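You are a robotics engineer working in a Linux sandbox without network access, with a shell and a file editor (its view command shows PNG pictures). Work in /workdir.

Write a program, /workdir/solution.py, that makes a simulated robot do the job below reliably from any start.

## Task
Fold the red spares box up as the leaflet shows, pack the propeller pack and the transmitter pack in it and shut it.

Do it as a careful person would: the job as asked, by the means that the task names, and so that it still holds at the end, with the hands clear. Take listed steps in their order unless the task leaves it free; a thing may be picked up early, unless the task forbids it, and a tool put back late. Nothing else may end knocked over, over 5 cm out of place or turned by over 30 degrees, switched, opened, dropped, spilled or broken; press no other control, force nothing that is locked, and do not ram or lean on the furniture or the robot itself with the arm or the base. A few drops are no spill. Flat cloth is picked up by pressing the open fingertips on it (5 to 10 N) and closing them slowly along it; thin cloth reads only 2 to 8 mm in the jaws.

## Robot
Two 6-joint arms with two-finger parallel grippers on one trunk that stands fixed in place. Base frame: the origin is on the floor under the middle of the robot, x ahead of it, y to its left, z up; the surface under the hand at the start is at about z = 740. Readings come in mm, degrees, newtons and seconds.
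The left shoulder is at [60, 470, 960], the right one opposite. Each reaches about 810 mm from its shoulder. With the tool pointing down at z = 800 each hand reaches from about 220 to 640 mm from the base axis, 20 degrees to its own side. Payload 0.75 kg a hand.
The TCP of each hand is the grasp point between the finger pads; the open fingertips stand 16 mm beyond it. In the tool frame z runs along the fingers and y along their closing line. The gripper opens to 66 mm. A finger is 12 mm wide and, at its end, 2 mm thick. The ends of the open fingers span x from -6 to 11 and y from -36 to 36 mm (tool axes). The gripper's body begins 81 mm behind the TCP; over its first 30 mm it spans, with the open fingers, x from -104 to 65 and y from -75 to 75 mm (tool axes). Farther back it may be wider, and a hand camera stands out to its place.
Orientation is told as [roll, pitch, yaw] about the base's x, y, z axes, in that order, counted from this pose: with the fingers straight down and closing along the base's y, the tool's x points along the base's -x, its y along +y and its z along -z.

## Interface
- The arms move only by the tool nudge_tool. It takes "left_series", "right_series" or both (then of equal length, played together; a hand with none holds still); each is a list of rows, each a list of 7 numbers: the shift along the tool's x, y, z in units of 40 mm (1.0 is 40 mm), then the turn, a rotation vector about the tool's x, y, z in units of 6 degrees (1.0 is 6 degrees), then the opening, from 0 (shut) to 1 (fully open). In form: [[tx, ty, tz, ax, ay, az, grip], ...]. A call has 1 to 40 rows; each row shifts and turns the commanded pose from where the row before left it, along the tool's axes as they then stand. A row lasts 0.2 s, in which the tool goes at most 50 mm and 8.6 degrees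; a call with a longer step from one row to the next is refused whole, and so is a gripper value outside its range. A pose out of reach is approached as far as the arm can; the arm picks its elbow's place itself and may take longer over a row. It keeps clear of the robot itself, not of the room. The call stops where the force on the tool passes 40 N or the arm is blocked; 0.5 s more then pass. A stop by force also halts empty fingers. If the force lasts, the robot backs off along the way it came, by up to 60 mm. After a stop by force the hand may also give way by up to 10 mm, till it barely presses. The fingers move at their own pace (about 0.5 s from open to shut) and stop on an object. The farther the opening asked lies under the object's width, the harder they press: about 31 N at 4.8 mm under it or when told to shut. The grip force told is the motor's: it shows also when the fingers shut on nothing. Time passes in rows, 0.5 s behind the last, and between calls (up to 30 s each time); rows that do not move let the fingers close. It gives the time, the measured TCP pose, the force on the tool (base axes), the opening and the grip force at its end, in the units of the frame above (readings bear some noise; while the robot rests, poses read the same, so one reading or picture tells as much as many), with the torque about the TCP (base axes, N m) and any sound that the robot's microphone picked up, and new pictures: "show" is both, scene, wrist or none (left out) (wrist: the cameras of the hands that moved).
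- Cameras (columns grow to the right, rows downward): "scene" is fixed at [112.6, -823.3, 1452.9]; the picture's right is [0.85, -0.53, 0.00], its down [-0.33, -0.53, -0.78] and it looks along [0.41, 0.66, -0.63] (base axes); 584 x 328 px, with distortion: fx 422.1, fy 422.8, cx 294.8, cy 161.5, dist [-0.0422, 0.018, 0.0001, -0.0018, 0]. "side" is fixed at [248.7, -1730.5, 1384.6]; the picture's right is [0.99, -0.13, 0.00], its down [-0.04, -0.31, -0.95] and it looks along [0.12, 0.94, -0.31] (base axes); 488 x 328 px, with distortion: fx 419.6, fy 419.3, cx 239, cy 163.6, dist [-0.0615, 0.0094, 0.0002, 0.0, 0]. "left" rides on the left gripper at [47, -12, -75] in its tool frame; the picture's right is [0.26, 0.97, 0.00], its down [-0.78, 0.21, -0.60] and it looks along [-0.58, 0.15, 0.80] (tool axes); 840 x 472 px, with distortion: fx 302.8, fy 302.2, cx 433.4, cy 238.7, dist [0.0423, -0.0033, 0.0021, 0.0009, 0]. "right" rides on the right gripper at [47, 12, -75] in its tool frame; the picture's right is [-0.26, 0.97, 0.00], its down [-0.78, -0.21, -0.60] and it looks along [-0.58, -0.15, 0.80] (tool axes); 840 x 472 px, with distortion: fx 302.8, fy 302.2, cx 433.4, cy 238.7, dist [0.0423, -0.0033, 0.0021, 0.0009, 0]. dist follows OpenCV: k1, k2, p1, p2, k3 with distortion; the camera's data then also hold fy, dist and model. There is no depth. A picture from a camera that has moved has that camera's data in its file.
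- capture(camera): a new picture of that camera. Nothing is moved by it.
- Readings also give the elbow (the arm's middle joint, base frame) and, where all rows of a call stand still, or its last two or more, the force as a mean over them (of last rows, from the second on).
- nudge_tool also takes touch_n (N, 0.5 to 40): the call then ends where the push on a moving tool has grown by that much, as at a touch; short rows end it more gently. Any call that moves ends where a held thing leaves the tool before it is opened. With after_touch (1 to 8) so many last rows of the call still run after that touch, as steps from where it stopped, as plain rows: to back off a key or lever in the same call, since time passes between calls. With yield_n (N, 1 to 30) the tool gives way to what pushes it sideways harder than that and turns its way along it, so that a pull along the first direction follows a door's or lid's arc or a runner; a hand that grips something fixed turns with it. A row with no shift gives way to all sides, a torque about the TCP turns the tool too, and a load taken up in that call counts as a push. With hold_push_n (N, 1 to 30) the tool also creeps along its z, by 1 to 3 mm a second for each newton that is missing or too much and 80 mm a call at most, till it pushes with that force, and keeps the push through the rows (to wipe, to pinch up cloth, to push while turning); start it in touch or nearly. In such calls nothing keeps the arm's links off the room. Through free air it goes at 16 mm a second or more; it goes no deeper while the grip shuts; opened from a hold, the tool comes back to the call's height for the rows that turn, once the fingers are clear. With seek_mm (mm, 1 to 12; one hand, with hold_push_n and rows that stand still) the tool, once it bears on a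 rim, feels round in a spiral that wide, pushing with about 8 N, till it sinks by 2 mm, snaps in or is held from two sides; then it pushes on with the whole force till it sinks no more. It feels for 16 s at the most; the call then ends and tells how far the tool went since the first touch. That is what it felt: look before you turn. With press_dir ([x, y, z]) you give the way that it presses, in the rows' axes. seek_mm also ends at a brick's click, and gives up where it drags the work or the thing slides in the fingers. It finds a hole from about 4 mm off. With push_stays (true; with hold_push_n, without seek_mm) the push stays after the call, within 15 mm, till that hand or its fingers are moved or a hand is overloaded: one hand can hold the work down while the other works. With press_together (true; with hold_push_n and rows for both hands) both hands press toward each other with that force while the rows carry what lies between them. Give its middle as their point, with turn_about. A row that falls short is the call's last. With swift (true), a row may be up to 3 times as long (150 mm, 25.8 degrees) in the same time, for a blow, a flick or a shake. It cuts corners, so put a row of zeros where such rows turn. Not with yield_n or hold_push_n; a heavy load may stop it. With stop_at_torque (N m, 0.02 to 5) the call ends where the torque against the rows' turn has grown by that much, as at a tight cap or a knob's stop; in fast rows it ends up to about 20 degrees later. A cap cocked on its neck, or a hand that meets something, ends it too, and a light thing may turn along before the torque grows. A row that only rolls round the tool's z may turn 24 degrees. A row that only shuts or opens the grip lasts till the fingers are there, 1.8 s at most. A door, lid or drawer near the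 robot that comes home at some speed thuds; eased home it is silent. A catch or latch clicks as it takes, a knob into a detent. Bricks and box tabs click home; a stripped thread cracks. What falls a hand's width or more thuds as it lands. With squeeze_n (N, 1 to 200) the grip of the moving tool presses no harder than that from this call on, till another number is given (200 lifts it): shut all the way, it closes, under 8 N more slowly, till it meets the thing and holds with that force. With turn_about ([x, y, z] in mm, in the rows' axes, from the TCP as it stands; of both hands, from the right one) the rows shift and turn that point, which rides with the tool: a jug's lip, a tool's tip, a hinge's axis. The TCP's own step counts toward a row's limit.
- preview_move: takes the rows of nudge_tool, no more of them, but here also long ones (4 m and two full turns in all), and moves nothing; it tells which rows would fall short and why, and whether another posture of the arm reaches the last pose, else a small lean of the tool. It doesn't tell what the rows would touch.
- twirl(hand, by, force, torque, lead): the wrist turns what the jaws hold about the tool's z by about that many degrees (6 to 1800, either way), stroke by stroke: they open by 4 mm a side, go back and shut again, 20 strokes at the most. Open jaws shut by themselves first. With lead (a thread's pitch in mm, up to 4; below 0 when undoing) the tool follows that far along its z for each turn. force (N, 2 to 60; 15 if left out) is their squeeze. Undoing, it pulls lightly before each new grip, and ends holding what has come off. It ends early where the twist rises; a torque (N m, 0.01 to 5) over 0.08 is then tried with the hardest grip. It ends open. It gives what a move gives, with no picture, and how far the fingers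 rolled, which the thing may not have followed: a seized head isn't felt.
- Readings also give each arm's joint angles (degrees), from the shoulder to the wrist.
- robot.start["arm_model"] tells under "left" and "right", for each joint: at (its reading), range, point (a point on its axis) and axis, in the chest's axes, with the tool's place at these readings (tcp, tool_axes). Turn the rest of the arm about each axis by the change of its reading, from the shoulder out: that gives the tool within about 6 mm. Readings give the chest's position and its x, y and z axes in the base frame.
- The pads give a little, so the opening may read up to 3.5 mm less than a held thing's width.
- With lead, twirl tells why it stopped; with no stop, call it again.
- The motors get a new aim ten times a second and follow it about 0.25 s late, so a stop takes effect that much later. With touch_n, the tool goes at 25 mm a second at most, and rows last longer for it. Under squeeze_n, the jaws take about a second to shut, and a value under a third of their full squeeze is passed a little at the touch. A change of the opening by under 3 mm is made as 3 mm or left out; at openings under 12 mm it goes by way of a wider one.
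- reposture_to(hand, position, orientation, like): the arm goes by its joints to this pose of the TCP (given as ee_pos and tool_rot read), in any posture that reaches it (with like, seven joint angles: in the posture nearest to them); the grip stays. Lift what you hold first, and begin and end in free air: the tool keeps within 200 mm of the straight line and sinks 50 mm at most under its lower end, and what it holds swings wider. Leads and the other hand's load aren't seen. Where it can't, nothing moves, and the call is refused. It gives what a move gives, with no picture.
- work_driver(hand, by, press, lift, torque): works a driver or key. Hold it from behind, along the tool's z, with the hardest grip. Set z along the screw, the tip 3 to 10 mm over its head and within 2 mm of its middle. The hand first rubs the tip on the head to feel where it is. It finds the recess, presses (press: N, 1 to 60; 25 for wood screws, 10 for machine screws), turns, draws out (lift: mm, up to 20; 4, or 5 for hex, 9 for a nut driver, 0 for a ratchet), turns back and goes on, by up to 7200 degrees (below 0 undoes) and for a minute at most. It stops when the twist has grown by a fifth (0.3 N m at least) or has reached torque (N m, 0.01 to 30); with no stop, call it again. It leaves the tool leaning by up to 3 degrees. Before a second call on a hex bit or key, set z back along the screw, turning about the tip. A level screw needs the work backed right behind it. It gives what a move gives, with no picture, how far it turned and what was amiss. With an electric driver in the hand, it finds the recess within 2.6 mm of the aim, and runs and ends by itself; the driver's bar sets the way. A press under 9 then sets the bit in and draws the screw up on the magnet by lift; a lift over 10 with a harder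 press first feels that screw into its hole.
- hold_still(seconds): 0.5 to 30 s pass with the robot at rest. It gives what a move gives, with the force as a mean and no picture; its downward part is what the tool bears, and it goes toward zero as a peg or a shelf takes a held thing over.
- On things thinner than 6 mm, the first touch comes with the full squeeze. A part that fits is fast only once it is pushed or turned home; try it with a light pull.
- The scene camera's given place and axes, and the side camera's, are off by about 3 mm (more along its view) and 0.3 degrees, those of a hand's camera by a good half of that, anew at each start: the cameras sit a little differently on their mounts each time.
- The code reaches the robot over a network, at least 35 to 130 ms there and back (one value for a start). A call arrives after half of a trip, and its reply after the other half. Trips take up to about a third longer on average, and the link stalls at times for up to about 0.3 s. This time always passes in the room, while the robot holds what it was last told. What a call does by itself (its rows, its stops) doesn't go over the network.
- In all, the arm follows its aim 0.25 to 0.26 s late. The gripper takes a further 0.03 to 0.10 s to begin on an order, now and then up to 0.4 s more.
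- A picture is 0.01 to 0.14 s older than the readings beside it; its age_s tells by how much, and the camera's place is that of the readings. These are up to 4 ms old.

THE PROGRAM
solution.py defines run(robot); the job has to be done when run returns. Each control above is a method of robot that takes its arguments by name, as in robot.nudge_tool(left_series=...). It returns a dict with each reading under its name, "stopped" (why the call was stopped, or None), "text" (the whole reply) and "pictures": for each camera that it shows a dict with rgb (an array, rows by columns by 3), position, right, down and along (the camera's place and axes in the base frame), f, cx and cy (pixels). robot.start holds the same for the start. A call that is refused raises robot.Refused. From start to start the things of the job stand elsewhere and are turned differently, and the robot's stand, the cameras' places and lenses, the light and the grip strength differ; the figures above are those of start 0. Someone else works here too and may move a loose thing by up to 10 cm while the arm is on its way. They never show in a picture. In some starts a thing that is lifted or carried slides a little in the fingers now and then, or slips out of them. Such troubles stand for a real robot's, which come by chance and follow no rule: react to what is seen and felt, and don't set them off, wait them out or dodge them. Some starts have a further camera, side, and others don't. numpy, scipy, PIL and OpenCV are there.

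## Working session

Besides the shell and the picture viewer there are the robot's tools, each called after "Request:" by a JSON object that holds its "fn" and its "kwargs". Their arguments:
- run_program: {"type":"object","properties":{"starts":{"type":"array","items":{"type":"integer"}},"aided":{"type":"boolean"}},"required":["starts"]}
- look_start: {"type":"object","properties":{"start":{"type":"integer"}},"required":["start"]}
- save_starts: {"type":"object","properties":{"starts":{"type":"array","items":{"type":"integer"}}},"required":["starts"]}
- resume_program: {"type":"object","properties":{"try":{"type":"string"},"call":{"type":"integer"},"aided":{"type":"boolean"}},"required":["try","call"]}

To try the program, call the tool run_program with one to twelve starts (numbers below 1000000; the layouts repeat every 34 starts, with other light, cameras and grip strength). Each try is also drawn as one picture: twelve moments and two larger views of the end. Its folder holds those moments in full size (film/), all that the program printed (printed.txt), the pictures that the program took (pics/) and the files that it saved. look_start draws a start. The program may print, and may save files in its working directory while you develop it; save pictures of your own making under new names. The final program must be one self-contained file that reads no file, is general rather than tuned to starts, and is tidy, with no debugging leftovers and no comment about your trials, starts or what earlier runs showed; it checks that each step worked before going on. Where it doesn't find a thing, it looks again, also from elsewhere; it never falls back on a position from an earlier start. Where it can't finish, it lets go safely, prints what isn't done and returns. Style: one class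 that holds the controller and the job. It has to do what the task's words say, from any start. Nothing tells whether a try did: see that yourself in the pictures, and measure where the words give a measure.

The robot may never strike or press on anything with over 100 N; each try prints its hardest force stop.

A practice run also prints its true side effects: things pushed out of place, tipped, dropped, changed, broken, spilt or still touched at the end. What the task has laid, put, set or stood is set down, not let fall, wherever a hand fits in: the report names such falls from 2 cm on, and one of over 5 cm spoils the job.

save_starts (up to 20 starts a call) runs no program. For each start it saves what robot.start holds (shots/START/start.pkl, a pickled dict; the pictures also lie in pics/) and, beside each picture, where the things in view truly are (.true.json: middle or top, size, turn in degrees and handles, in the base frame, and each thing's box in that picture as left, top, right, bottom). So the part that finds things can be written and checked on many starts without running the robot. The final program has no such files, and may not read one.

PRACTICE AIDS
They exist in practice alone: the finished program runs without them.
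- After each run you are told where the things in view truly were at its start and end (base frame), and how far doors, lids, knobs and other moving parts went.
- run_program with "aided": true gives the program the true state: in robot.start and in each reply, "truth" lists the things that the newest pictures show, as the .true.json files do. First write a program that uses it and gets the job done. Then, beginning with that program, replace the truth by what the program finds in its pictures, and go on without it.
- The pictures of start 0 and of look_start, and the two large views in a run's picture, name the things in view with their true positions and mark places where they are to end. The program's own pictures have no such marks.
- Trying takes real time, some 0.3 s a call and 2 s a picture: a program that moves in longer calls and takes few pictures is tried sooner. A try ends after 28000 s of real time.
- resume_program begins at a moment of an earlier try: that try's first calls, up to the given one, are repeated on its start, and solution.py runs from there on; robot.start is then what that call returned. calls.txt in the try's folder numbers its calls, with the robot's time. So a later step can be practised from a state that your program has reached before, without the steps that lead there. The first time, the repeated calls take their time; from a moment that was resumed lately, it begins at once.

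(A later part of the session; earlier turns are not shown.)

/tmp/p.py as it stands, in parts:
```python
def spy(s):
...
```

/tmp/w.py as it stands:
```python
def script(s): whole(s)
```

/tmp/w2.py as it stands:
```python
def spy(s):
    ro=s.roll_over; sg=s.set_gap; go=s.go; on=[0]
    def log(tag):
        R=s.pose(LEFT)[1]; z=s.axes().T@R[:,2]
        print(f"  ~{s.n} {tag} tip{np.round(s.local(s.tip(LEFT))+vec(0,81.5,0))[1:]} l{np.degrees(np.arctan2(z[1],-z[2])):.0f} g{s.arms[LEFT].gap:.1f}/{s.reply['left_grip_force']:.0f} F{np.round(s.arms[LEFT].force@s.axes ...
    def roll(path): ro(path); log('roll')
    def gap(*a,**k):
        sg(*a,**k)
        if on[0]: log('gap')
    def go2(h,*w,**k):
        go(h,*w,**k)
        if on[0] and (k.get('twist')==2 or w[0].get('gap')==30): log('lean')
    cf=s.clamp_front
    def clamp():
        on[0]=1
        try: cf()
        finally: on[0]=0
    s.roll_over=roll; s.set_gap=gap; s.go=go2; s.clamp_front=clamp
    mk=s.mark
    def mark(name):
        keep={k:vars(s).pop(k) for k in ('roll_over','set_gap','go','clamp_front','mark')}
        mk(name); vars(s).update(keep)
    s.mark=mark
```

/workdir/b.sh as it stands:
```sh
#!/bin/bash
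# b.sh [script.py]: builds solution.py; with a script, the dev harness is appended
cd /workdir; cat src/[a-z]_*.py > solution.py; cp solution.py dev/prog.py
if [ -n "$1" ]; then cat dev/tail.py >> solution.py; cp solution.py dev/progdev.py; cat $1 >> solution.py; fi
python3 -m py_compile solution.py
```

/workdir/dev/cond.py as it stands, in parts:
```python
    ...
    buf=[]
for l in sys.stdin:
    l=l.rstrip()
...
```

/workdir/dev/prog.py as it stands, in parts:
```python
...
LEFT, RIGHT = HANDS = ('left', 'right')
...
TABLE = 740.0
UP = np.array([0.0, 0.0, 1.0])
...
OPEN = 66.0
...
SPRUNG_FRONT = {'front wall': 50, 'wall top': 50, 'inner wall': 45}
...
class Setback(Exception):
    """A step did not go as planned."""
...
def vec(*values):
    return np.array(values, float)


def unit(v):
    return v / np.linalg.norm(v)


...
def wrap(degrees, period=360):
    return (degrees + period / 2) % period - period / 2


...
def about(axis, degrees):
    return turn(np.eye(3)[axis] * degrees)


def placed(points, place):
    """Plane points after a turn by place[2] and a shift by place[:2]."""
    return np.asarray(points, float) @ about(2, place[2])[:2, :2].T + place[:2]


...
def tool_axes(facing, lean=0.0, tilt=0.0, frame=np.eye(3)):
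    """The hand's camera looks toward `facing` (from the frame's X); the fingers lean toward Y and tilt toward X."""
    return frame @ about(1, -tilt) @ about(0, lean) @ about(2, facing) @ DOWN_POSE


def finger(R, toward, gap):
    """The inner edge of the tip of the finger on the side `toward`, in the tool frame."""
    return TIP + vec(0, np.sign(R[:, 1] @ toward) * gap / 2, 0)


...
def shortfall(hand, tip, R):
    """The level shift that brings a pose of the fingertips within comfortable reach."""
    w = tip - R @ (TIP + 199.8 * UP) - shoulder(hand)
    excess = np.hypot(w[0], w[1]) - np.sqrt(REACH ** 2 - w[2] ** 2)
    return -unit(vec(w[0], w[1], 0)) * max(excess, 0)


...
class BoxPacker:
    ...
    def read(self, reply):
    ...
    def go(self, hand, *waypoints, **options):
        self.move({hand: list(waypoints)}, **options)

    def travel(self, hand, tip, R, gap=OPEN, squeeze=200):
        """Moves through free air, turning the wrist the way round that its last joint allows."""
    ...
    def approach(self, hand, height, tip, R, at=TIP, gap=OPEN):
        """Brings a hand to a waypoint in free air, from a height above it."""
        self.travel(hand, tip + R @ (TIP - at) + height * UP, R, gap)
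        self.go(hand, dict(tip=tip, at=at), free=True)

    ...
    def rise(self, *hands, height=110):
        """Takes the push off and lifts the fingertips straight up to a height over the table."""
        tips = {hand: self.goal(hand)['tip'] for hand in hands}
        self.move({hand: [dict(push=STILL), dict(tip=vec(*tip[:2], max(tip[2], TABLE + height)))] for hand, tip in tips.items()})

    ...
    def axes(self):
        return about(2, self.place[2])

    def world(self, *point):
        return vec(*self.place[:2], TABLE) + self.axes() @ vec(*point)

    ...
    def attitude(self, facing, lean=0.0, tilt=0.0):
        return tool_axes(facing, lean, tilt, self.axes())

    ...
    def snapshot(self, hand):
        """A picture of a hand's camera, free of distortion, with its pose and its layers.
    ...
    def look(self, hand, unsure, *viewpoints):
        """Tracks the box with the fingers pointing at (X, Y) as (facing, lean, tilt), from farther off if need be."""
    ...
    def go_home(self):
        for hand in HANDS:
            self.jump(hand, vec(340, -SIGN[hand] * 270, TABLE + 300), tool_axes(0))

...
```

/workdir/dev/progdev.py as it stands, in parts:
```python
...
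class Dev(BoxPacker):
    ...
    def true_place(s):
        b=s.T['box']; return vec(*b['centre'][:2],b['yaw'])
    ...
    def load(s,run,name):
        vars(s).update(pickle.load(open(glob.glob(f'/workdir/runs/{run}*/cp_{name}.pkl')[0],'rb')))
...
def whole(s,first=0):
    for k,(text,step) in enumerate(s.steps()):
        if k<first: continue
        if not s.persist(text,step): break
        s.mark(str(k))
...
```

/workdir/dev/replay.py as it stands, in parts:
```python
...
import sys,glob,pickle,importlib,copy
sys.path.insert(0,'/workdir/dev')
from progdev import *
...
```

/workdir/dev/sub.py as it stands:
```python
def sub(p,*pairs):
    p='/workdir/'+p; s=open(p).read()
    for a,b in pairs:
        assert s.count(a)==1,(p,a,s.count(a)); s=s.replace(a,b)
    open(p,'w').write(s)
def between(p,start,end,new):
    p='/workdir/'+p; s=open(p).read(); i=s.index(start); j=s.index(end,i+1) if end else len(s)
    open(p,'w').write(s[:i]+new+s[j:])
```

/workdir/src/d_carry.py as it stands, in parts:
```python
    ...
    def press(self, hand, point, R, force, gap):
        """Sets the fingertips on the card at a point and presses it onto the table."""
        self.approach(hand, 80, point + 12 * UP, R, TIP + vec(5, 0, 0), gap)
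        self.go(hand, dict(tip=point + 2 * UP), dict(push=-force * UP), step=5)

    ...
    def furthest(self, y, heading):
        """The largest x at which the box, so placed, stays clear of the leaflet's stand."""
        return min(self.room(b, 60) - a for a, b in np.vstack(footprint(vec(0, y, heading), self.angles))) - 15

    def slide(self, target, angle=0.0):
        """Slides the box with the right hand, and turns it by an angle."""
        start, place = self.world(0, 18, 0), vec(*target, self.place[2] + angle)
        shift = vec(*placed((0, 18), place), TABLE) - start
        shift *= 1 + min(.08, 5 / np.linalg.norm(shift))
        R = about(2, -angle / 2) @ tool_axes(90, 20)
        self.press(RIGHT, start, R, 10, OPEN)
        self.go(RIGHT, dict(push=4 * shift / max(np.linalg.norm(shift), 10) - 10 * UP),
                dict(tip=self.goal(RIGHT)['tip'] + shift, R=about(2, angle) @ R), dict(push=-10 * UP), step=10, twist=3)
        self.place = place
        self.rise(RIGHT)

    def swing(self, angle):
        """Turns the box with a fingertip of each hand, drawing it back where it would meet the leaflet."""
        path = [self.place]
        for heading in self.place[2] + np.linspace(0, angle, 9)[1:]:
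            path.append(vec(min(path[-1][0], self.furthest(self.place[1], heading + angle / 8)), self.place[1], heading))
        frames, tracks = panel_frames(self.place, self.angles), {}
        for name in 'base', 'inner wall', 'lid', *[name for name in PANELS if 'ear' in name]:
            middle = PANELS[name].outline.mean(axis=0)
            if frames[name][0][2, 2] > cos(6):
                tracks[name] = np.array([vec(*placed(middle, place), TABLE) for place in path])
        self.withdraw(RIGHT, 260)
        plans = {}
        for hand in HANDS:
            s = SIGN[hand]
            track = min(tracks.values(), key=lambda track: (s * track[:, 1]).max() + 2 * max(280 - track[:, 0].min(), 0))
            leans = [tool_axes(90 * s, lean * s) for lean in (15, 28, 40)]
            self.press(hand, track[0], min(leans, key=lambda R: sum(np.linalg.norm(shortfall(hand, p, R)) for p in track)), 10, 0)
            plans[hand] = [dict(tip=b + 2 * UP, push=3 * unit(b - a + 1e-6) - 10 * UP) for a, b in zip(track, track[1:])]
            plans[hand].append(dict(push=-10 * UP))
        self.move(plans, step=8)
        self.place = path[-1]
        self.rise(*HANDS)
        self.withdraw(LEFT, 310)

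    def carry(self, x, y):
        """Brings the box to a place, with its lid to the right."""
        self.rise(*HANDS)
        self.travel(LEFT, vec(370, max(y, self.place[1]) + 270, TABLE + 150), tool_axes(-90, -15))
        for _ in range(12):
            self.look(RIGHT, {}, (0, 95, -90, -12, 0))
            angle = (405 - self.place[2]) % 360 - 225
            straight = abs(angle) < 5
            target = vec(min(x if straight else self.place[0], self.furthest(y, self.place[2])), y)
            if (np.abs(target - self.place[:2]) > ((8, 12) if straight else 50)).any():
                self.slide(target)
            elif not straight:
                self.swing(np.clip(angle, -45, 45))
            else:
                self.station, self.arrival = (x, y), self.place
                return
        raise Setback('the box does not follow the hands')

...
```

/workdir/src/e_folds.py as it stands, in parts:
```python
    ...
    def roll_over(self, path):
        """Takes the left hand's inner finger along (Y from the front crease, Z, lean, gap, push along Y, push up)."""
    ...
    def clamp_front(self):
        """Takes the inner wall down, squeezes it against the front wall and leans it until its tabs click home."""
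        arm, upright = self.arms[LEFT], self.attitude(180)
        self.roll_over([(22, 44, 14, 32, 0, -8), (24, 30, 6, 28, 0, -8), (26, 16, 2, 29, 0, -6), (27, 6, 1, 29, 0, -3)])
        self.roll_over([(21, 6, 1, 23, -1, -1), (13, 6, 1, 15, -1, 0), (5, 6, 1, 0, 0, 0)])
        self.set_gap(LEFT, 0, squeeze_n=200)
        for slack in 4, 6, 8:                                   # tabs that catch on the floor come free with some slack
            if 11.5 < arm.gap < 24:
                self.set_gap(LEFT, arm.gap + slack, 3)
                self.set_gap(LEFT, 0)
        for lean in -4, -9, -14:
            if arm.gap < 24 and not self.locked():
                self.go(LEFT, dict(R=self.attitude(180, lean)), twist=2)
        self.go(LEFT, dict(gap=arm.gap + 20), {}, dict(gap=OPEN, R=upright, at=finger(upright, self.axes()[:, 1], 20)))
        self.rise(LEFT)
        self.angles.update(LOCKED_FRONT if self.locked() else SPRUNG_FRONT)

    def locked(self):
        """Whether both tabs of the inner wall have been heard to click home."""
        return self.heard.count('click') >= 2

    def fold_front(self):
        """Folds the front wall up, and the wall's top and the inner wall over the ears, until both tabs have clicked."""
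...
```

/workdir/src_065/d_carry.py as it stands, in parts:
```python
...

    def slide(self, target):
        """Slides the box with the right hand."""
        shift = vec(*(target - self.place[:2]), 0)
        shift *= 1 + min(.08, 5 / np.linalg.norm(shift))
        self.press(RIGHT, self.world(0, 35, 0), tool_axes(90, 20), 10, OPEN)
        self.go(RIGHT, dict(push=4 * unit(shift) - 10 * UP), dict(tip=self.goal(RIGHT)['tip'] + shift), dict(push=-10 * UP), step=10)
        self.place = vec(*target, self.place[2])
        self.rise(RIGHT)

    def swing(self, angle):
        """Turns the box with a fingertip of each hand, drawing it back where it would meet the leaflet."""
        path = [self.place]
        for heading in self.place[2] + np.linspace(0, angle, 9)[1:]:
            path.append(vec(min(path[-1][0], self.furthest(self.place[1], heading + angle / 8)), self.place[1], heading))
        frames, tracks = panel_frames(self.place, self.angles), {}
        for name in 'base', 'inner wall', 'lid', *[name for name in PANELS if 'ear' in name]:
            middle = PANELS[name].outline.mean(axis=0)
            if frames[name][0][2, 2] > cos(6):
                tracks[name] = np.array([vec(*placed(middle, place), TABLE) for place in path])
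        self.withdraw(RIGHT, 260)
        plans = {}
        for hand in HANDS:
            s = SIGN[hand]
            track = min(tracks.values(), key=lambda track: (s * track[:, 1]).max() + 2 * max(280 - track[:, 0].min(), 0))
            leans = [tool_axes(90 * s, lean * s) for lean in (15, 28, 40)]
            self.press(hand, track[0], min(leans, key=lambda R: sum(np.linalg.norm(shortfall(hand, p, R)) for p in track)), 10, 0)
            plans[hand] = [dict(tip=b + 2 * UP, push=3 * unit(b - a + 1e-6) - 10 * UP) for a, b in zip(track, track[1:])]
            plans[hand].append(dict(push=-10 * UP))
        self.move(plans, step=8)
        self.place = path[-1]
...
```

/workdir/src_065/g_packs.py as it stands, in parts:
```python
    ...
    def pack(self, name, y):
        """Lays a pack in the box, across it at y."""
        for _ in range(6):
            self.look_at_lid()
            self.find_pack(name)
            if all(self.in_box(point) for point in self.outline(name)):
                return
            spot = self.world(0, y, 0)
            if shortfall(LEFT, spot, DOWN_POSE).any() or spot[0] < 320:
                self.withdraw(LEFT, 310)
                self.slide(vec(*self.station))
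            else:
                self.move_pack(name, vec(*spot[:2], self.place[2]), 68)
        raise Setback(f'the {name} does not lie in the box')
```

```bash
cd /workdir && cat > /tmp/ed.py <<'EOF'
import sys; sys.path.insert(0,'/workdir/dev')
from sub import *
sub('src/e_folds.py',("""        self.go(LEFT, dict(gap=arm.gap + 20), {}, dict(gap=OPEN, R=upright, at=finger(upright, self.axes()[:, 1], 20)))
""","""        self.go(LEFT, dict(gap=arm.gap + 9), {}, dict(tip=self.world(0, -76, 20), R=upright),
                dict(gap=OPEN, at=finger(upright, self.axes()[:, 1], 20)))
"""))
between('src/d_carry.py',"    def slide(self, target, angle=0.0):","    def swing(self, angle):",'''    def slide(self, target):
        """Slides the blank with the right hand's fingertips."""
        shift = vec(*(target - self.place[:2]), 0)
        shift *= 1 + min(.08, 5 / np.linalg.norm(shift))
        self.press(RIGHT, self.world(0, 18, 0), tool_axes(90, 20), 10, OPEN)
        self.go(RIGHT, dict(push=4 * unit(shift) - 10 * UP), dict(tip=self.goal(RIGHT)['tip'] + shift), dict(push=-10 * UP), step=10)
        self.place = vec(*target, self.place[2])
        self.rise(RIGHT)

    def haul(self, target, angle):
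        """Slides and turns the half-folded box, holding it by one of its sides."""
        def grip(place, z, side, lean):
            return dict(tip=vec(*placed((86.5 * side, -10), place), TABLE + z), R=tool_axes(-90, -lean, 0, about(2, place[2])))

        def awkwardness(way):
            grips = [grip(place, 33, *way) for place in (self.place, goal)]
            return .1 * way[1] + sum(np.linalg.norm(shortfall(RIGHT, **g)) + max(260 - g['tip'][0], 0) for g in grips)

        goal = vec(*target, self.place[2] + angle)
        way = min(product((1, -1), (8, 16, 24)), key=awkwardness)
        self.approach(RIGHT, 50, gap=44, **grip(self.place, 65, *way))
        self.go(RIGHT, grip(self.place, 33, *way), dict(gap=0), {}, {}, step=12)
        if self.arms[RIGHT].gap > .8:
            self.go(RIGHT, grip(self.place, 36, *way), grip(goal, 36, *way), grip(goal, 33, *way), step=10, twist=3)
            self.place = goal
        self.go(RIGHT, dict(gap=30), {})
        self.rise(RIGHT)

''')
sub('src/d_carry.py',("""            if (np.abs(target - self.place[:2]) > ((8, 12) if straight else 50)).any():
                self.slide(target)
            elif not straight:
                self.swing(np.clip(angle, -45, 45))
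            else:
                self.station, self.arrival = (x, y), self.place
                return
""","""            far = (np.abs(target - self.place[:2]) > ((8, 12) if straight else 50)).any()
            if straight and not far:
                self.station, self.arrival = (x, y), self.place
                return
            if self.angles['front wall'] + self.angles['inner wall'] > 6:
                self.haul(vec(min(x, self.furthest(y, 180)), y), np.clip(angle, -45, 45))
            elif far:
                self.slide(target)
            else:
                self.swing(np.clip(angle, -45, 45))
"""))
sub('src/g_packs.py',("self.slide(vec(*self.station))","self.haul(vec(*self.station), np.clip(wrap(180 - self.place[2]), -45, 45))"))
EOF
python3 /tmp/ed.py; cat /tmp/w2.py > /tmp/p.py; cat >> /tmp/p.py <<'EOF'
def script(s):
    s.load('065_start13','6'); s.read(s.robot.start); s.go_home(); s.snapshot(LEFT); s.place=s.true_place(); s.station=(335,-62); s.arrival=s.place
    s.angles['inner wall']=12; s.arms[LEFT].level=vec(0,0,1.5); spy(s)
    cf=s.clamp_front; n=[0]
    def once():
        n[0]+=1
        if n[0]==1:
            s.roll_over([(22, 44, 14, 32, 0, -8), (24, 30, 6, 28, 0, -8), (26, 16, 2, 29, 0, -6), (27, 6, 1, 29, 0, -3)])
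            s.roll_over([(21, 8, 1, 23, -1, -1)]); up=s.attitude(180)
            s.go(LEFT, dict(gap=32), {}, dict(tip=s.world(0, -76, 20), R=up), dict(gap=OPEN, at=finger(up, s.axes()[:, 1], 20))); s.rise(LEFT)
            s.angles.update(SPRUNG_FRONT); s.arrival=s.arrival+(40,0,0)
        else: cf()
        if n[0]==3 and not s.locked(): raise Setback('enough')
    s.clamp_front=once
    try: s.fold_front()
    except Setback as e: print(e)
    s.rise(*HANDS); s.travel(LEFT, vec(370,330,TABLE+150), tool_axes(-90,-15))
    for a,d in (6,(0,0)),(25,(20,0)),(-45,(30,110)):
        s.look(RIGHT, {}, (0, 95, -90, -12, 0)); s.haul(s.place[:2]+d,a); print('sent',s.place)
    s.carry(380,70)
EOF
./b.sh /tmp/p.py
```

```text
(no output)
```

Request:
{"fn": "resume_program", "kwargs": {"try": "runs/065_start13", "call": 403, "aided": true}}

```text
start 13: the program ran to its end; ended at 1142 s after 122 calls; force stops 0; side effects: none; picture: runs/072_start13/film.png
truly, at the start (base frame, mm): red spares box middle [464.0, 21.0, 741.0], turned 179.0 degrees; propeller pack middle [343.0, 286.0, 749.0], turned 35.0 degrees; red spares box inside top [464.0, 19.0, 743.0], turned 179.0 degrees; transmitter pack middle [496.0, 297.0, 749.0], turned -170.0 degrees; red spares box right side middle [352.0, 23.0, 741.0], turned to 0.0 degrees (shut 90.0, open 0.0); red spares box right back ear middle [351.0, -84.0, 741.0], turned to 0.0 degrees (shut 90.0, open 0.0); red spares box back wall middle [463.0, -86.0, 741.0], turned to -0.0 degrees (shut 90.0, open 0.0); red spares box right front ear middle [354.0, 131.0, 741.0], turned to -0.0 degrees (shut 90.0, open 0.0); red spares box right lid wing middle [359.0, -190.0, 741.0], turned to 0.0 degrees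 (shut 90.0, open 0.0); red spares box inner wall middle [467.0, 186.0, 741.0], turned to -0.0 degrees (shut 90.0, open 0.0); red spares box front wall middle [466.0, 128.0, 741.0], turned to -0.0 degrees (shut 90.0, open 0.0); red spares box lid middle [461.0, -188.0, 741.0], turned to 0.0 degrees (shut 90.0, open 0.0); red spares box wall top middle [467.0, 157.0, 741.0], turned to -0.0 degrees (shut 90.0, open 0.0); red spares box left side middle [577.0, 19.0, 741.0], turned to 0.0 degrees (shut 90.0, open 0.0); red spares box left back ear middle [575.0, -88.0, 741.0], turned to 0.0 degrees (shut 90.0, open 0.0); red spares box left lid wing middle [562.0, -193.0, 741.0], turned to 0.0 degrees (shut 90.0, open 0.0)
truly, at the end (base frame, mm): red spares box middle [378.0, 68.0, 741.0], turned -180.0 degrees; propeller pack middle [383.0, 288.0, 749.0], turned 0.0 degrees; red spares box inside top [378.0, 67.0, 743.0], turned -180.0 degrees; transmitter pack middle [496.0, 297.0, 749.0], turned -170.0 degrees; red spares box right back ear middle [320.0, -12.0, 767.0], turned to 85.4 degrees (shut 90.0, open 0.0); red spares box left back ear middle [436.0, -12.0, 767.0], turned to 84.9 degrees (shut 90.0, open 0.0); red spares box back wall middle [378.0, -39.0, 742.0], turned to 0.0 degrees (shut 90.0, open 0.0); red spares box lid middle [378.0, -141.0, 742.0], turned to -0.0 degrees (shut 90.0, open 0.0); red spares box wall top middle [378.0, 147.0, 793.0], turned to 80.0 degrees (shut 90.0, open 0.0); red spares box front wall middle [378.0, 150.0, 767.0], turned to 89.5 degrees (shut 90.0, open 0.0); red spares box right side middle [291.0, 68.0, 767.0], turned to 89.8 degrees (shut 90.0, open 0.0); red spares box left side middle [464.0, 69.0, 767.0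], turned to 89.8 degrees (shut 90.0, open 0.0); red spares box right lid wing middle [276.0, -144.0, 742.0], turned to 0.3 degrees (shut 90.0, open 0.0); red spares box left lid wing middle [480.0, -144.0, 742.0], turned to 0.2 degrees (shut 90.0, open 0.0); red spares box inner wall middle [378.0, 143.0, 769.0], turned to 99.1 degrees (shut 90.0, open 0.0); red spares box right front ear middle [320.0, 147.0, 767.0], turned to 89.6 degrees (shut 90.0, open 0.0)
truly, parts that move: red spares box right side turns from 90 (shut) to 0 (open) degrees: 0 at the start, 0 to 90.2 on the way, 89.8 at the end; red spares box right back ear turns from 90 (shut) to 0 (open) degrees: 0 at the start, 0 to 85.6 on the way, 85.4 at the end; red spares box back wall turns from 90 (shut) to 0 (open) degrees: -0 at the start, -0.6 to 1.8 on the way, 0 at the end; red spares box right front ear turns from 90 (shut) to 0 (open) degrees: -0 at the start, -0 to 108.4 on the way, 89.6 at the end; red spares box right lid wing turns from 90 (shut) to 0 (open) degrees: 0 at the start, 0 to 0.3 on the way, 0.3 at the end; red spares box inner wall turns from 90 (shut) to 0 (open) degrees: -0 at the start, -0 to 109.2 on the way, 99.1 at the end; red spares box front wall turns from 90 (shut) to 0 (open) degrees: -0 at the start, -0 to 91.2 on the way, 89.5 at the end; red spares box lid turns from 90 (shut) to 0 (open) degrees: 0 at the start, -0.1 to 0.2 on the way, -0 at the end
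```

```bash
cd /workdir && cat runs/072_start13/o.txt | cut -c1-170 | sed -n 11,70p
```

```text
  ~370 roll tip[18. 56.] l18 g44.3/0 F[-15.  20.] fw91 wt61 iw34 e[ 1.3 -0.4  0. ]
  ~372 roll tip[24.  5.] l1 g29.0/3 F[-12.   5.] fw89 wt97 iw60 e[ 0.3 -4.4  0. ]
  ~373 roll tip[19.  5.] l1 g25.3/8 F[12. -5.] fw89 wt94 iw67 e[-0.7 -4.4  0. ]
 see 381 l  307/341 [ 335.6  -54.4 -178.1] e[ 0.6  0.6 -0.1] fw=54/52 wt=52/53 iw=33/32 nfe=85/89
 see 385 r  139/140 [ 336.7  -54.3 -177.9] e[1.7 0.7 0.1] 
 see 391 l  313/348 [ 335.5  -54.2 -178.1] e[ 0.5  0.8 -0.1] fw=53/52 wt=57/53 iw=28/32 nfe=85/89
  ~399 roll tip[18. 46.] l25 g36.8/2 F[-6.  8.] fw86 wt83 iw51 e[ 0.5  0.8 -0.1]
  ~401 roll tip[24.  4.] l1 g28.5/3 F[-13.   5.] fw89 wt96 iw61 e[ 0.5 -4.2 -0.1]
  ~402 roll tip[5. 6.] l1 g17.6/17 F[ 8. -3.] fw89 wt77 iw92 e[ 0.5 -3.2 -0.1] t1
  ~403 gap tip[5. 6.] l1 g15.5/13 F[ 9. -5.] fw89 wt73 iw99 e[-0.5 -2.2 -0.1] t1
  ~404 gap tip[5. 7.] l1 g19.8/0 F[ 8. -4.] fw89 wt73 iw100 e[-0.5 -2.2 -0.1]
  ~405 gap tip[5. 7.] l1 g8.3/21 F[ 7. -0.] fw90 wt71 iw109 e[-0.5  0.8 -0.1]
  ~406 lean tip[5. 8.] l-4 g8.6/21 F[ 6. -0.] fw90 wt76 iw104 e[-1.5  0.8 -0.1] t1
   ! 407 heard click, click
  ~407 lean tip[ 7. 11.] l-9 g9.3/21 F[-9.  2.] fw90 wt80 iw101 e[-1.5  2.8 -0.1] t2
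 see 415 l  261/266 [ 338.2  -58.1 -178. ] e[ 1.2 -1.1 -0. ] fw=89/90 wt=83/80 iw=95/99
 see 419 r  146/147 [ 338.6  -56.5 -177.8] e[1.6 0.5 0.2] 
sent [ 338.6  -56.5 -171.8]
 see 427 r  142/142 [ 338.5  -57.8 -172. ] e[ 1.5  0.2 -0. ] 
sent [ 358.5  -57.8 -147. ]
 see 435 r  123/128 [ 358.1  -57.8 -147.4] e[ 1.1  0.2 -0.4] 
sent [ 388.1   52.2 -192.4]
 see 445 r  146/147 [ 389.8   52.9 -192.5] e[ 1.8  0.9 -0.5] 
 see 453 r  148/149 [ 380.3   68.9 -180. ] e[ 2.3  0.9 -0. ] 
```

```bash
cd /workdir && cat /tmp/w2.py > /tmp/w.py && cat >> /tmp/w.py <<'EOF'
def script(s): spy(s); whole(s)
EOF
./b.sh /tmp/w.py && rm -rf src_073 && cp -r src src_073 && sed -i "s/for l in sys.stdin:/for l in sys.stdin:\n    if l.startswith('  ~') and not (full and str(k) in full.split(',')): continue/" dev/cond.py
```

```text
(no output)
```

Request:
{"fn": "run_program", "kwargs": {"starts": [0,19,1,2,3,4,6,7,8,9,10,12], "aided": true}}

```text
start 0: the program ran to its end; ended at 1896 s after 872 calls; force stops 0; side effects: none; picture: runs/073_start0/film.png
truly, at the start (base frame, mm): red spares box middle [416.0, -175.0, 741.0], turned -149.0 degrees; propeller pack middle [345.0, 149.0, 749.0], turned 150.0 degrees; red spares box inside top [417.0, -176.0, 743.0], turned -149.0 degrees; transmitter pack middle [458.0, 193.0, 749.0], turned 88.0 degrees; red spares box right front ear middle [265.0, -141.0, 741.0], turned to -0.0 degrees (shut 90.0, open 0.0); red spares box right side middle [320.0, -233.0, 741.0], turned to 0.0 degrees (shut 90.0, open 0.0); red spares box inner wall middle [331.0, -34.0, 741.0], turned to -0.0 degrees (shut 90.0, open 0.0); red spares box front wall middle [361.0, -83.0, 741.0], turned to -0.0 degrees (shut 90.0, open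 0.0); red spares box wall top middle [346.0, -58.0, 741.0], turned to -0.0 degrees (shut 90.0, open 0.0); red spares box right back ear middle [376.0, -324.0, 741.0], turned to 0.0 degrees (shut 90.0, open 0.0); red spares box left front ear middle [457.0, -25.0, 741.0], turned to -0.0 degrees (shut 90.0, open 0.0); red spares box back wall middle [472.0, -267.0, 741.0], turned to -0.0 degrees (shut 90.0, open 0.0); red spares box left side middle [512.0, -117.0, 741.0], turned to 0.0 degrees (shut 90.0, open 0.0); red spares box left back ear middle [567.0, -209.0, 741.0], turned to 0.0 degrees (shut 90.0, open 0.0); red spares box right lid wing middle [439.0, -409.0, 741.0], turned to 0.0 degrees (shut 90.0, open 0.0); red spares box lid middle [524.0, -354.0, 741.0], turned to 0.0 degrees (shut 90.0, open 0.0)
truly, at the end (base frame, mm): red spares box middle [385.0, 83.0, 741.0], turned -179.0 degrees; propeller pack middle [384.0, 110.0, 752.0], turned -179.0 degrees; red spares box inside top [385.0, 81.0, 743.0], turned -179.0 degrees; transmitter pack middle [387.0, 47.0, 752.0], turned -179.0 degrees; red spares box right lid wing middle [303.0, 77.0, 770.0], turned to 89.9 degrees (shut 90.0, open 0.0); red spares box right side middle [299.0, 81.0, 767.0], turned to 89.8 degrees (shut 90.0, open 0.0); red spares box right front ear middle [326.0, 160.0, 767.0], turned to 89.6 degrees (shut 90.0, open 0.0); red spares box lid middle [385.0, 76.0, 790.0], turned to 94.2 degrees (shut 90.0, open 0.0); red spares box wall top middle [384.0, 161.0, 793.0], turned to 81.3 degrees (shut 90.0, open 0.0); red spares box right back ear middle [329.0, 3.0, 767.0], turned to 89.5 degrees (shut 90.0, open 0.0); red spares box inner wall middle [384.0, 157.0, 768.0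], turned to 97.9 degrees (shut 90.0, open 0.0); red spares box lid flap middle [384.0, 153.0, 766.0], turned to 85.6 degrees (shut 90.0, open 0.0); red spares box front wall middle [384.0, 164.0, 767.0], turned to 89.5 degrees (shut 90.0, open 0.0); red spares box back wall middle [387.0, 0.0, 767.0], turned to 87.7 degrees (shut 90.0, open 0.0); red spares box left front ear middle [441.0, 162.0, 767.0], turned to 89.6 degrees (shut 90.0, open 0.0); red spares box left lid wing middle [465.0, 80.0, 770.0], turned to 97.1 degrees (shut 90.0, open 0.0)
truly, parts that move: red spares box right front ear turns from 90 (shut) to 0 (open) degrees: -0 at the start, -44.3 to 152.3 on the way, 89.6 at the end; red spares box right side turns from 90 (shut) to 0 (open) degrees: 0 at the start, 0 to 150.6 on the way, 89.8 at the end; red spares box inner wall turns from 90 (shut) to 0 (open) degrees: -0 at the start, -0.3 to 109.4 on the way, 97.9 at the end; red spares box front wall turns from 90 (shut) to 0 (open) degrees: -0 at the start, -0.9 to 90.7 on the way, 89.5 at the end; red spares box wall top turns from 90 (shut) to 0 (open) degrees: -0 at the start, -0.2 to 97.7 on the way, 81.3 at the end; red spares box right back ear turns from 90 (shut) to 0 (open) degrees: 0 at the start, -44.2 to 156.1 on the way, 89.5 at the end; red spares box left front ear turns from 90 (shut) to 0 (open) degrees: -0 at the start, -55 to 152.5 on the way, 89.6 at the end; red spares box back wall turns from 90 (shut) to 0 (open) degrees: -0 at the start, -1.1 to 90.5 on the way, 87.7 at the end

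start 19: the program ran to its end; ended at 2231 s after 998 calls; force stops 0; side effects: none; picture: runs/073_start19/film.png
truly, at the start (base frame, mm): red spares box middle [275.0, -72.0, 741.0], turned -167.0 degrees; propeller pack middle [358.0, 225.0, 749.0], turned 77.0 degrees; red spares box inside top [275.0, -74.0, 743.0], turned -167.0 degrees; transmitter pack middle [497.0, 49.0, 749.0], turned 176.0 degrees; red spares box back wall middle [299.0, -177.0, 741.0], turned to -0.0 degrees (shut 90.0, open 0.0); red spares box left side middle [384.0, -47.0, 741.0], turned to 0.0 degrees (shut 90.0, open 0.0); red spares box inner wall middle [238.0, 88.0, 741.0], turned to -0.0 degrees (shut 90.0, open 0.0); red spares box front wall middle [251.0, 32.0, 741.0], turned to -0.0 degrees (shut 90.0, open 0.0); red spares box wall top middle [245.0, 60.0, 741.0], turned to -0.0 degrees (shut 90.0, open 0.0); red spares box left back ear middle [408.0, -151.0, 741.0], turned to 0.0 degrees (shut 90.0, open 0.0); red spares box right back ear middle [190.0, -202.0, 741.0], turned to 0.0 degrees (shut 90.0, open 0.0); red spares box left front ear middle [360.0, 57.0, 741.0], turned to -0.0 degrees (shut 90.0, open 0.0); red spares box lid middle [322.0, -276.0, 741.0], turned to 0.0 degrees (shut 90.0, open 0.0); red spares box left lid wing middle [422.0, -257.0, 741.0], turned to 0.0 degrees (shut 90.0, open 0.0); red spares box right lid wing middle [223.0, -302.0, 741.0], turned to 0.0 degrees (shut 90.0, open 0.0); red spares box lid flap middle [344.0, -371.0, 741.0], turned to 0.0 degrees (shut 90.0, open 0.0)
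truly, at the end (base frame, mm): red spares box middle [441.0, 258.0, 791.0], turned 139.0 degrees; propeller pack middle [400.0, 323.0, 749.0], turned -14.0 degrees; red spares box inside top [439.0, 256.0, 791.0], turned 139.0 degrees; transmitter pack middle [532.0, 299.0, 749.0], turned 171.0 degrees; red spares box wall top middle [461.0, 281.0, 879.0], turned to 92.8 degrees (shut 90.0, open 0.0); red spares box front wall middle [473.0, 295.0, 862.0], turned to 89.5 degrees (shut 90.0, open 0.0); red spares box inner wall middle [470.0, 291.0, 857.0], turned to 86.4 degrees (shut 90.0, open 0.0); red spares box right side middle [365.0, 303.0, 812.0], turned to 90.0 degrees (shut 90.0, open 0.0); red spares box left front ear middle [515.0, 255.0, 859.0], turned to 89.6 degrees (shut 90.0, open 0.0); red spares box right back ear middle [346.0, 237.0, 764.0], turned to 90.0 degrees (shut 90.0, open 0.0); red spares box left side middle [496.0, 189.0, 812.0], turned to 89.8 degrees (shut 90.0, open 0.0); red spares box left back ear middle [434.0, 161.0, 764.0], turned to 90.0 degrees (shut 90.0, open 0.0); red spares box back wall middle [382.0, 190.0, 742.0], turned to 38.1 degrees (shut 90.0, open 0.0); red spares box right lid wing middle [251.0, 164.0, 761.0], turned to 90.2 degrees (shut 90.0, open 0.0); red spares box lid middle [315.0, 113.0, 742.0], turned to -0.7 degrees (shut 90.0, open 0.0); red spares box left lid wing middle [373.0, 58.0, 761.0], turned to 96.8 degrees (shut 90.0, open 0.0)
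truly, parts that move: red spares box back wall turns from 90 (shut) to 0 (open) degrees: -0 at the start, -1.3 to 90.5 on the way, 38.1 at the end; red spares box left side turns from 90 (shut) to 0 (open) degrees: 0 at the start, 0 to 150.5 on the way, 89.8 at the end; red spares box inner wall turns from 90 (shut) to 0 (open) degrees: -0 at the start, -0.2 to 108.3 on the way, 86.4 at the end; red spares box front wall turns from 90 (shut) to 0 (open) degrees: -0 at the start, -0.3 to 90.7 on the way, 89.5 at the end; red spares box wall top turns from 90 (shut) to 0 (open) degrees: -0 at the start, -0.1 to 96.9 on the way, 92.8 at the end; red spares box left back ear turns from 90 (shut) to 0 (open) degrees: 0 at the start, -43.3 to 158 on the way, 90 at the end; red spares box right back ear turns from 90 (shut) to 0 (open) degrees: 0 at the start, -60 to 161.1 on the way, 90 at the end; red spares box left front ear turns from 90 (shut) to 0 (open) degrees: -0 at the start, -43.4 to 151.3 on the way, 89.6 at the end

start 1: the program ran to its end; ended at 1956 s after 890 calls; force stops 0; side effects: none; picture: runs/073_start1/film.png
truly, at the start (base frame, mm): red spares box middle [435.0, -259.0, 741.0], turned 149.0 degrees; propeller pack middle [382.0, -32.0, 749.0], turned 23.0 degrees; red spares box inside top [434.0, -260.0, 743.0], turned 149.0 degrees; transmitter pack middle [521.0, 53.0, 749.0], turned 95.0 degrees; red spares box right back ear middle [284.0, -292.0, 741.0], turned to 0.0 degrees (shut 90.0, open 0.0); red spares box back wall middle [380.0, -351.0, 741.0], turned to -0.0 degrees (shut 90.0, open 0.0); red spares box right lid wing middle [238.0, -388.0, 741.0], turned to 0.0 degrees (shut 90.0, open 0.0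); red spares box lid middle [327.0, -438.0, 741.0], turned to 0.0 degrees (shut 90.0, open 0.0); red spares box right front ear middle [395.0, -109.0, 741.0], turned to -0.0 degrees (shut 90.0, open 0.0); red spares box right side middle [339.0, -201.0, 741.0], turned to 0.0 degrees (shut 90.0, open 0.0); red spares box left back ear middle [476.0, -408.0, 741.0], turned to 0.0 degrees (shut 90.0, open 0.0); red spares box left lid wing middle [413.0, -493.0, 741.0], turned to 0.0 degrees (shut 90.0, open 0.0); red spares box lid flap middle [277.0, -521.0, 741.0], turned to 0.0 degrees (shut 90.0, open 0.0); red spares box left side middle [531.0, -317.0, 741.0], turned to -0.0 degrees (shut 90.0, open 0.0); red spares box inner wall middle [520.0, -118.0, 741.0], turned to -0.0 degrees (shut 90.0, open 0.0); red spares box wall top middle [505.0, -142.0, 741.0], turned to -0.0 degrees (shut 90.0, open 0.0)
truly, at the end (base frame, mm): red spares box middle [391.0, 78.0, 741.0], turned 180.0 degrees; propeller pack middle [392.0, 104.0, 752.0], turned -1.0 degrees; red spares box inside top [391.0, 76.0, 743.0], turned 180.0 degrees; transmitter pack middle [390.0, 43.0, 752.0], turned 180.0 degrees; red spares box right lid wing middle [309.0, 74.0, 771.0], turned to 88.8 degrees (shut 90.0, open 0.0); red spares box right side middle [305.0, 78.0, 767.0], turned to 89.5 degrees (shut 90.0, open 0.0); red spares box right front ear middle [334.0, 157.0, 767.0], turned to 89.6 degrees (shut 90.0, open 0.0); red spares box lid middle [391.0, 71.0, 791.0], turned to 93.6 degrees (shut 90.0, open 0.0); red spares box wall top middle [392.0, 156.0, 793.0], turned to 81.0 degrees (shut 90.0, open 0.0); red spares box right back ear middle [333.0, 0.0, 767.0], turned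 to 89.5 degrees (shut 90.0, open 0.0); red spares box lid flap middle [392.0, 148.0, 768.0], turned to 86.1 degrees (shut 90.0, open 0.0); red spares box inner wall middle [392.0, 152.0, 768.0], turned to 98.1 degrees (shut 90.0, open 0.0); red spares box front wall middle [392.0, 160.0, 767.0], turned to 89.5 degrees (shut 90.0, open 0.0); red spares box back wall middle [391.0, -5.0, 767.0], turned to 87.6 degrees (shut 90.0, open 0.0); red spares box left front ear middle [449.0, 156.0, 767.0], turned to 89.6 degrees (shut 90.0, open 0.0); red spares box left lid wing middle [470.0, 73.0, 771.0], turned to 99.0 degrees (shut 90.0, open 0.0)
truly, parts that move: red spares box right back ear turns from 90 (shut) to 0 (open) degrees: 0 at the start, -44.6 to 156.6 on the way, 89.5 at the end; red spares box back wall turns from 90 (shut) to 0 (open) degrees: -0 at the start, -1 to 90.5 on the way, 87.6 at the end; red spares box right lid wing turns from 90 (shut) to 0 (open) degrees: 0 at the start, 0 to 161.7 on the way, 88.8 at the end; red spares box lid turns from 90 (shut) to 0 (open) degrees: 0 at the start, -1.3 to 93.6 on the way, 93.6 at the end; red spares box right front ear turns from 90 (shut) to 0 (open) degrees: -0 at the start, -44.6 to 151.9 on the way, 89.6 at the end; red spares box right side turns from 90 (shut) to 0 (open) degrees: 0 at the start, 0 to 150.7 on the way, 89.5 at the end; red spares box left back ear turns from 90 (shut) to 0 (open) degrees: 0 at the start, -51.5 to 155.9 on the way, 89.5 at the end; red spares box left lid wing turns from 90 (shut) to 0 (open) degrees: 0 at the start, 0 to 168 on the way, 99 at the end

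start 2: the program ran to its end; ended at 2238 s after 999 calls; force stops 1, the hardest at 44 N; side effects: none; picture: runs/073_start2/film.png
truly, at the start (base frame, mm): red spares box middle [337.0, -56.0, 741.0], turned 145.0 degrees; propeller pack middle [344.0, 374.0, 749.0], turned -38.0 degrees; red spares box inside top [336.0, -58.0, 743.0], turned 145.0 degrees; transmitter pack middle [581.0, 108.0, 749.0], turned -172.0 degrees; red spares box back wall middle [276.0, -145.0, 741.0], turned to -0.0 degrees (shut 90.0, open 0.0); red spares box left side middle [430.0, -120.0, 741.0], turned to -0.0 degrees (shut 90.0, open 0.0); red spares box right front ear middle [306.0, 96.0, 741.0], turned to -0.0 degrees (shut 90.0, open 0.0); red spares box left back ear middle [369.0, -208.0, 741.0], turned to 0.0 degrees (shut 90.0, open 0.0); red spares box inner wall middle [431.0, 79.0, 741.0], turned to -0.0 degrees (shut 90.0, open 0.0); red spares box front wall middle [398.0, 32.0, 741.0], turned to -0.0 degrees (shut 90.0, open 0.0); red spares box right side middle [245.0, 7.0, 741.0], turned to 0.0 degrees (shut 90.0, open 0.0); red spares box wall top middle [415.0, 56.0, 741.0], turned to -0.0 degrees (shut 90.0, open 0.0); red spares box right back ear middle [184.0, -81.0, 741.0], turned to 0.0 degrees (shut 90.0, open 0.0); red spares box left front ear middle [490.0, -31.0, 741.0], turned to -0.0 degrees (shut 90.0, open 0.0); red spares box lid middle [218.0, -229.0, 741.0], turned to -0.0 degrees (shut 90.0, open 0.0); red spares box left lid wing middle [300.0, -289.0, 741.0], turned to 0.0 degrees (shut 90.0, open 0.0)
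truly, at the end (base frame, mm): red spares box middle [333.0, 449.0, 741.0], turned -178.0 degrees; propeller pack middle [328.0, 490.0, 752.0], turned 2.0 degrees; red spares box inside top [333.0, 447.0, 743.0], turned -178.0 degrees; transmitter pack middle [333.0, 407.0, 752.0], turned -176.0 degrees; red spares box lid flap middle [338.0, 287.0, 941.0], turned to 44.8 degrees (shut 90.0, open 0.0); red spares box lid middle [338.0, 305.0, 850.0], turned to 23.0 degrees (shut 90.0, open 0.0); red spares box right lid wing middle [255.0, 320.0, 860.0], turned to 90.1 degrees (shut 90.0, open 0.0); red spares box left lid wing middle [416.0, 325.0, 860.0], turned to 97.8 degrees (shut 90.0, open 0.0); red spares box back wall middle [336.0, 350.0, 760.0], turned to 46.4 degrees (shut 90.0, open 0.0); red spares box right back ear middle [277.0, 367.0, 767.0], turned to 86.4 degrees (shut 90.0, open 0.0); red spares box left back ear middle [394.0, 371.0, 767.0], turned to 86.1 degrees (shut 90.0, open 0.0); red spares box right side middle [246.0, 446.0, 767.0], turned to 89.5 degrees (shut 90.0, open 0.0); red spares box left side middle [420.0, 452.0, 767.0], turned to 89.2 degrees (shut 90.0, open 0.0); red spares box wall top middle [330.0, 527.0, 793.0], turned to 90.2 degrees (shut 90.0, open 0.0); red spares box inner wall middle [330.0, 524.0, 767.0], turned to 89.0 degrees (shut 90.0, open 0.0); red spares box front wall middle [330.0, 531.0, 767.0], turned to 89.4 degrees (shut 90.0, open 0.0)
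truly, parts that move: red spares box back wall turns from 90 (shut) to 0 (open) degrees: -0 at the start, -0.8 to 90.5 on the way, 46.4 at the end; red spares box left side turns from 90 (shut) to 0 (open) degrees: -0 at the start, -0 to 149.7 on the way, 89.2 at the end; red spares box right front ear turns from 90 (shut) to 0 (open) degrees: -0 at the start, -45.5 to 152.1 on the way, 89.6 at the end; red spares box left back ear turns from 90 (shut) to 0 (open) degrees: 0 at the start, -40.4 to 155.9 on the way, 86.1 at the end; red spares box inner wall turns from 90 (shut) to 0 (open) degrees: -0 at the start, -0.2 to 109.4 on the way, 89 at the end; red spares box front wall turns from 90 (shut) to 0 (open) degrees: -0 at the start, -1.6 to 90.8 on the way, 89.4 at the end; red spares box right side turns from 90 (shut) to 0 (open) degrees: 0 at the start, 0 to 151 on the way, 89.5 at the end; red spares box wall top turns from 90 (shut) to 0 (open) degrees: -0 at the start, -0.1 to 97.5 on the way, 90.2 at the end

start 3: the program ran to its end; ended at 1916 s after 875 calls; force stops 0; side effects: none; picture: runs/073_start3/film.png
truly, at the start (base frame, mm): red spares box middle [403.0, -62.0, 741.0], turned 159.0 degrees; propeller pack middle [376.0, 247.0, 749.0], turned -141.0 degrees; red spares box inside top [402.0, -64.0, 743.0], turned 159.0 degrees; transmitter pack middle [662.0, 207.0, 749.0], turned -172.0 degrees; red spares box back wall middle [364.0, -162.0, 741.0], turned to -0.0 degrees (shut 90.0, open 0.0); red spares box right back ear middle [259.0, -121.0, 741.0], turned to 0.0 degrees (shut 90.0, open 0.0); red spares box right side middle [298.0, -21.0, 741.0], turned to 0.0 degrees (shut 90.0, open 0.0);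 red spares box lid middle [327.0, -257.0, 741.0], turned to 0.0 degrees (shut 90.0, open 0.0); red spares box right lid wing middle [231.0, -223.0, 741.0], turned to 0.0 degrees (shut 90.0, open 0.0); red spares box front wall middle [442.0, 38.0, 741.0], turned to -0.0 degrees (shut 90.0, open 0.0); red spares box left back ear middle [468.0, -202.0, 741.0], turned to 0.0 degrees (shut 90.0, open 0.0); red spares box left side middle [507.0, -103.0, 741.0], turned to 0.0 degrees (shut 90.0, open 0.0); red spares box right front ear middle [337.0, 79.0, 741.0], turned to -0.0 degrees (shut 90.0, open 0.0); red spares box wall top middle [452.0, 65.0, 741.0], turned to -0.0 degrees (shut 90.0, open 0.0); red spares box left lid wing middle [420.0, -297.0, 741.0], turned to 0.0 degrees (shut 90.0, open 0.0); red spares box inner wall middle [463.0, 91.0, 741.0], turned to -0.0 degrees (shut 90.0, open 0.0)
truly, at the end (base frame, mm): red spares box middle [383.0, 80.0, 741.0], turned -179.0 degrees; propeller pack middle [384.0, 106.0, 752.0], turned -179.0 degrees; red spares box inside top [383.0, 78.0, 743.0], turned -179.0 degrees; transmitter pack middle [383.0, 45.0, 752.0], turned -179.0 degrees; red spares box right lid wing middle [301.0, 74.0, 771.0], turned to 90.5 degrees (shut 90.0, open 0.0); red spares box right side middle [296.0, 78.0, 767.0], turned to 89.8 degrees (shut 90.0, open 0.0); red spares box right front ear middle [324.0, 157.0, 767.0], turned to 89.6 degrees (shut 90.0, open 0.0); red spares box lid middle [383.0, 73.0, 791.0], turned to 93.6 degrees (shut 90.0, open 0.0); red spares box wall top middle [381.0, 158.0, 793.0], turned to 84.2 degrees (shut 90.0, open 0.0); red spares box lid flap middle [381.0, 150.0, 768.0], turned to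 86.2 degrees (shut 90.0, open 0.0); red spares box right back ear middle [326.0, 0.0, 767.0], turned to 89.5 degrees (shut 90.0, open 0.0); red spares box inner wall middle [381.0, 155.0, 768.0], turned to 94.9 degrees (shut 90.0, open 0.0); red spares box front wall middle [381.0, 162.0, 767.0], turned to 89.5 degrees (shut 90.0, open 0.0); red spares box back wall middle [384.0, -3.0, 767.0], turned to 87.6 degrees (shut 90.0, open 0.0); red spares box left front ear middle [438.0, 159.0, 767.0], turned to 89.6 degrees (shut 90.0, open 0.0); red spares box left lid wing middle [462.0, 77.0, 771.0], turned to 97.0 degrees (shut 90.0, open 0.0)
truly, parts that move: red spares box back wall turns from 90 (shut) to 0 (open) degrees: -0 at the start, -1.1 to 90.5 on the way, 87.6 at the end; red spares box right back ear turns from 90 (shut) to 0 (open) degrees: 0 at the start, -52.2 to 155.8 on the way, 89.5 at the end; red spares box right side turns from 90 (shut) to 0 (open) degrees: 0 at the start, 0 to 152.8 on the way, 89.8 at the end; red spares box lid turns from 90 (shut) to 0 (open) degrees: 0 at the start, -1.2 to 93.6 on the way, 93.6 at the end; red spares box right lid wing turns from 90 (shut) to 0 (open) degrees: 0 at the start, 0 to 163.9 on the way, 90.5 at the end; red spares box front wall turns from 90 (shut) to 0 (open) degrees: -0 at the start, -0.2 to 90.6 on the way, 89.5 at the end; red spares box left back ear turns from 90 (shut) to 0 (open) degrees: 0 at the start, -50.3 to 159.5 on the way, 89.5 at the end; red spares box left side turns from 90 (shut) to 0 (open) degrees: 0 at the start, 0 to 152.4 on the way, 89.7 at the end

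start 4: the program ran to its end; ended at 1480 s after 645 calls; force stops 0; side effects: none; picture: runs/073_start4/film.png
truly, at the start (base frame, mm): red spares box middle [373.0, -287.0, 741.0], turned 172.0 degrees; propeller pack middle [405.0, 110.0, 749.0], turned 171.0 degrees; red spares box inside top [373.0, -289.0, 743.0], turned 172.0 degrees; transmitter pack middle [403.0, -30.0, 749.0], turned -34.0 degrees; red spares box inner wall middle [396.0, -124.0, 741.0], turned to -0.0 degrees (shut 90.0, open 0.0); red spares box wall top middle [392.0, -152.0, 741.0], turned to -0.0 degrees (shut 90.0, open 0.0); red spares box back wall middle [358.0, -394.0, 741.0], turned to -0.0 degrees (shut 90.0, open 0.0); red spares box left back ear middle [469.0, -408.0, 741.0], turned to 0.0 degrees (shut 90.0, open 0.0); red spares box lid middle [344.0, -495.0, 741.0], turned to 0.0 degrees (shut 90.0, open 0.0); red spares box right front ear middle [277.0, -165.0, 741.0], turned to -0.0 degrees (shut 90.0, open 0.0); red spares box front wall middle [388.0, -181.0, 741.0], turned to -0.0 degrees (shut 90.0, open 0.0); red spares box left lid wing middle [445.0, -512.0, 741.0], turned to 0.0 degrees (shut 90.0, open 0.0); red spares box right back ear middle [248.0, -378.0, 741.0], turned to 0.0 degrees (shut 90.0, open 0.0); red spares box left side middle [484.0, -303.0, 741.0], turned to 0.0 degrees (shut 90.0, open 0.0); red spares box right lid wing middle [243.0, -484.0, 741.0], turned to 0.0 degrees (shut 90.0, open 0.0); red spares box lid flap middle [331.0, -591.0, 741.0], turned to 0.0 degrees (shut 90.0, open 0.0)
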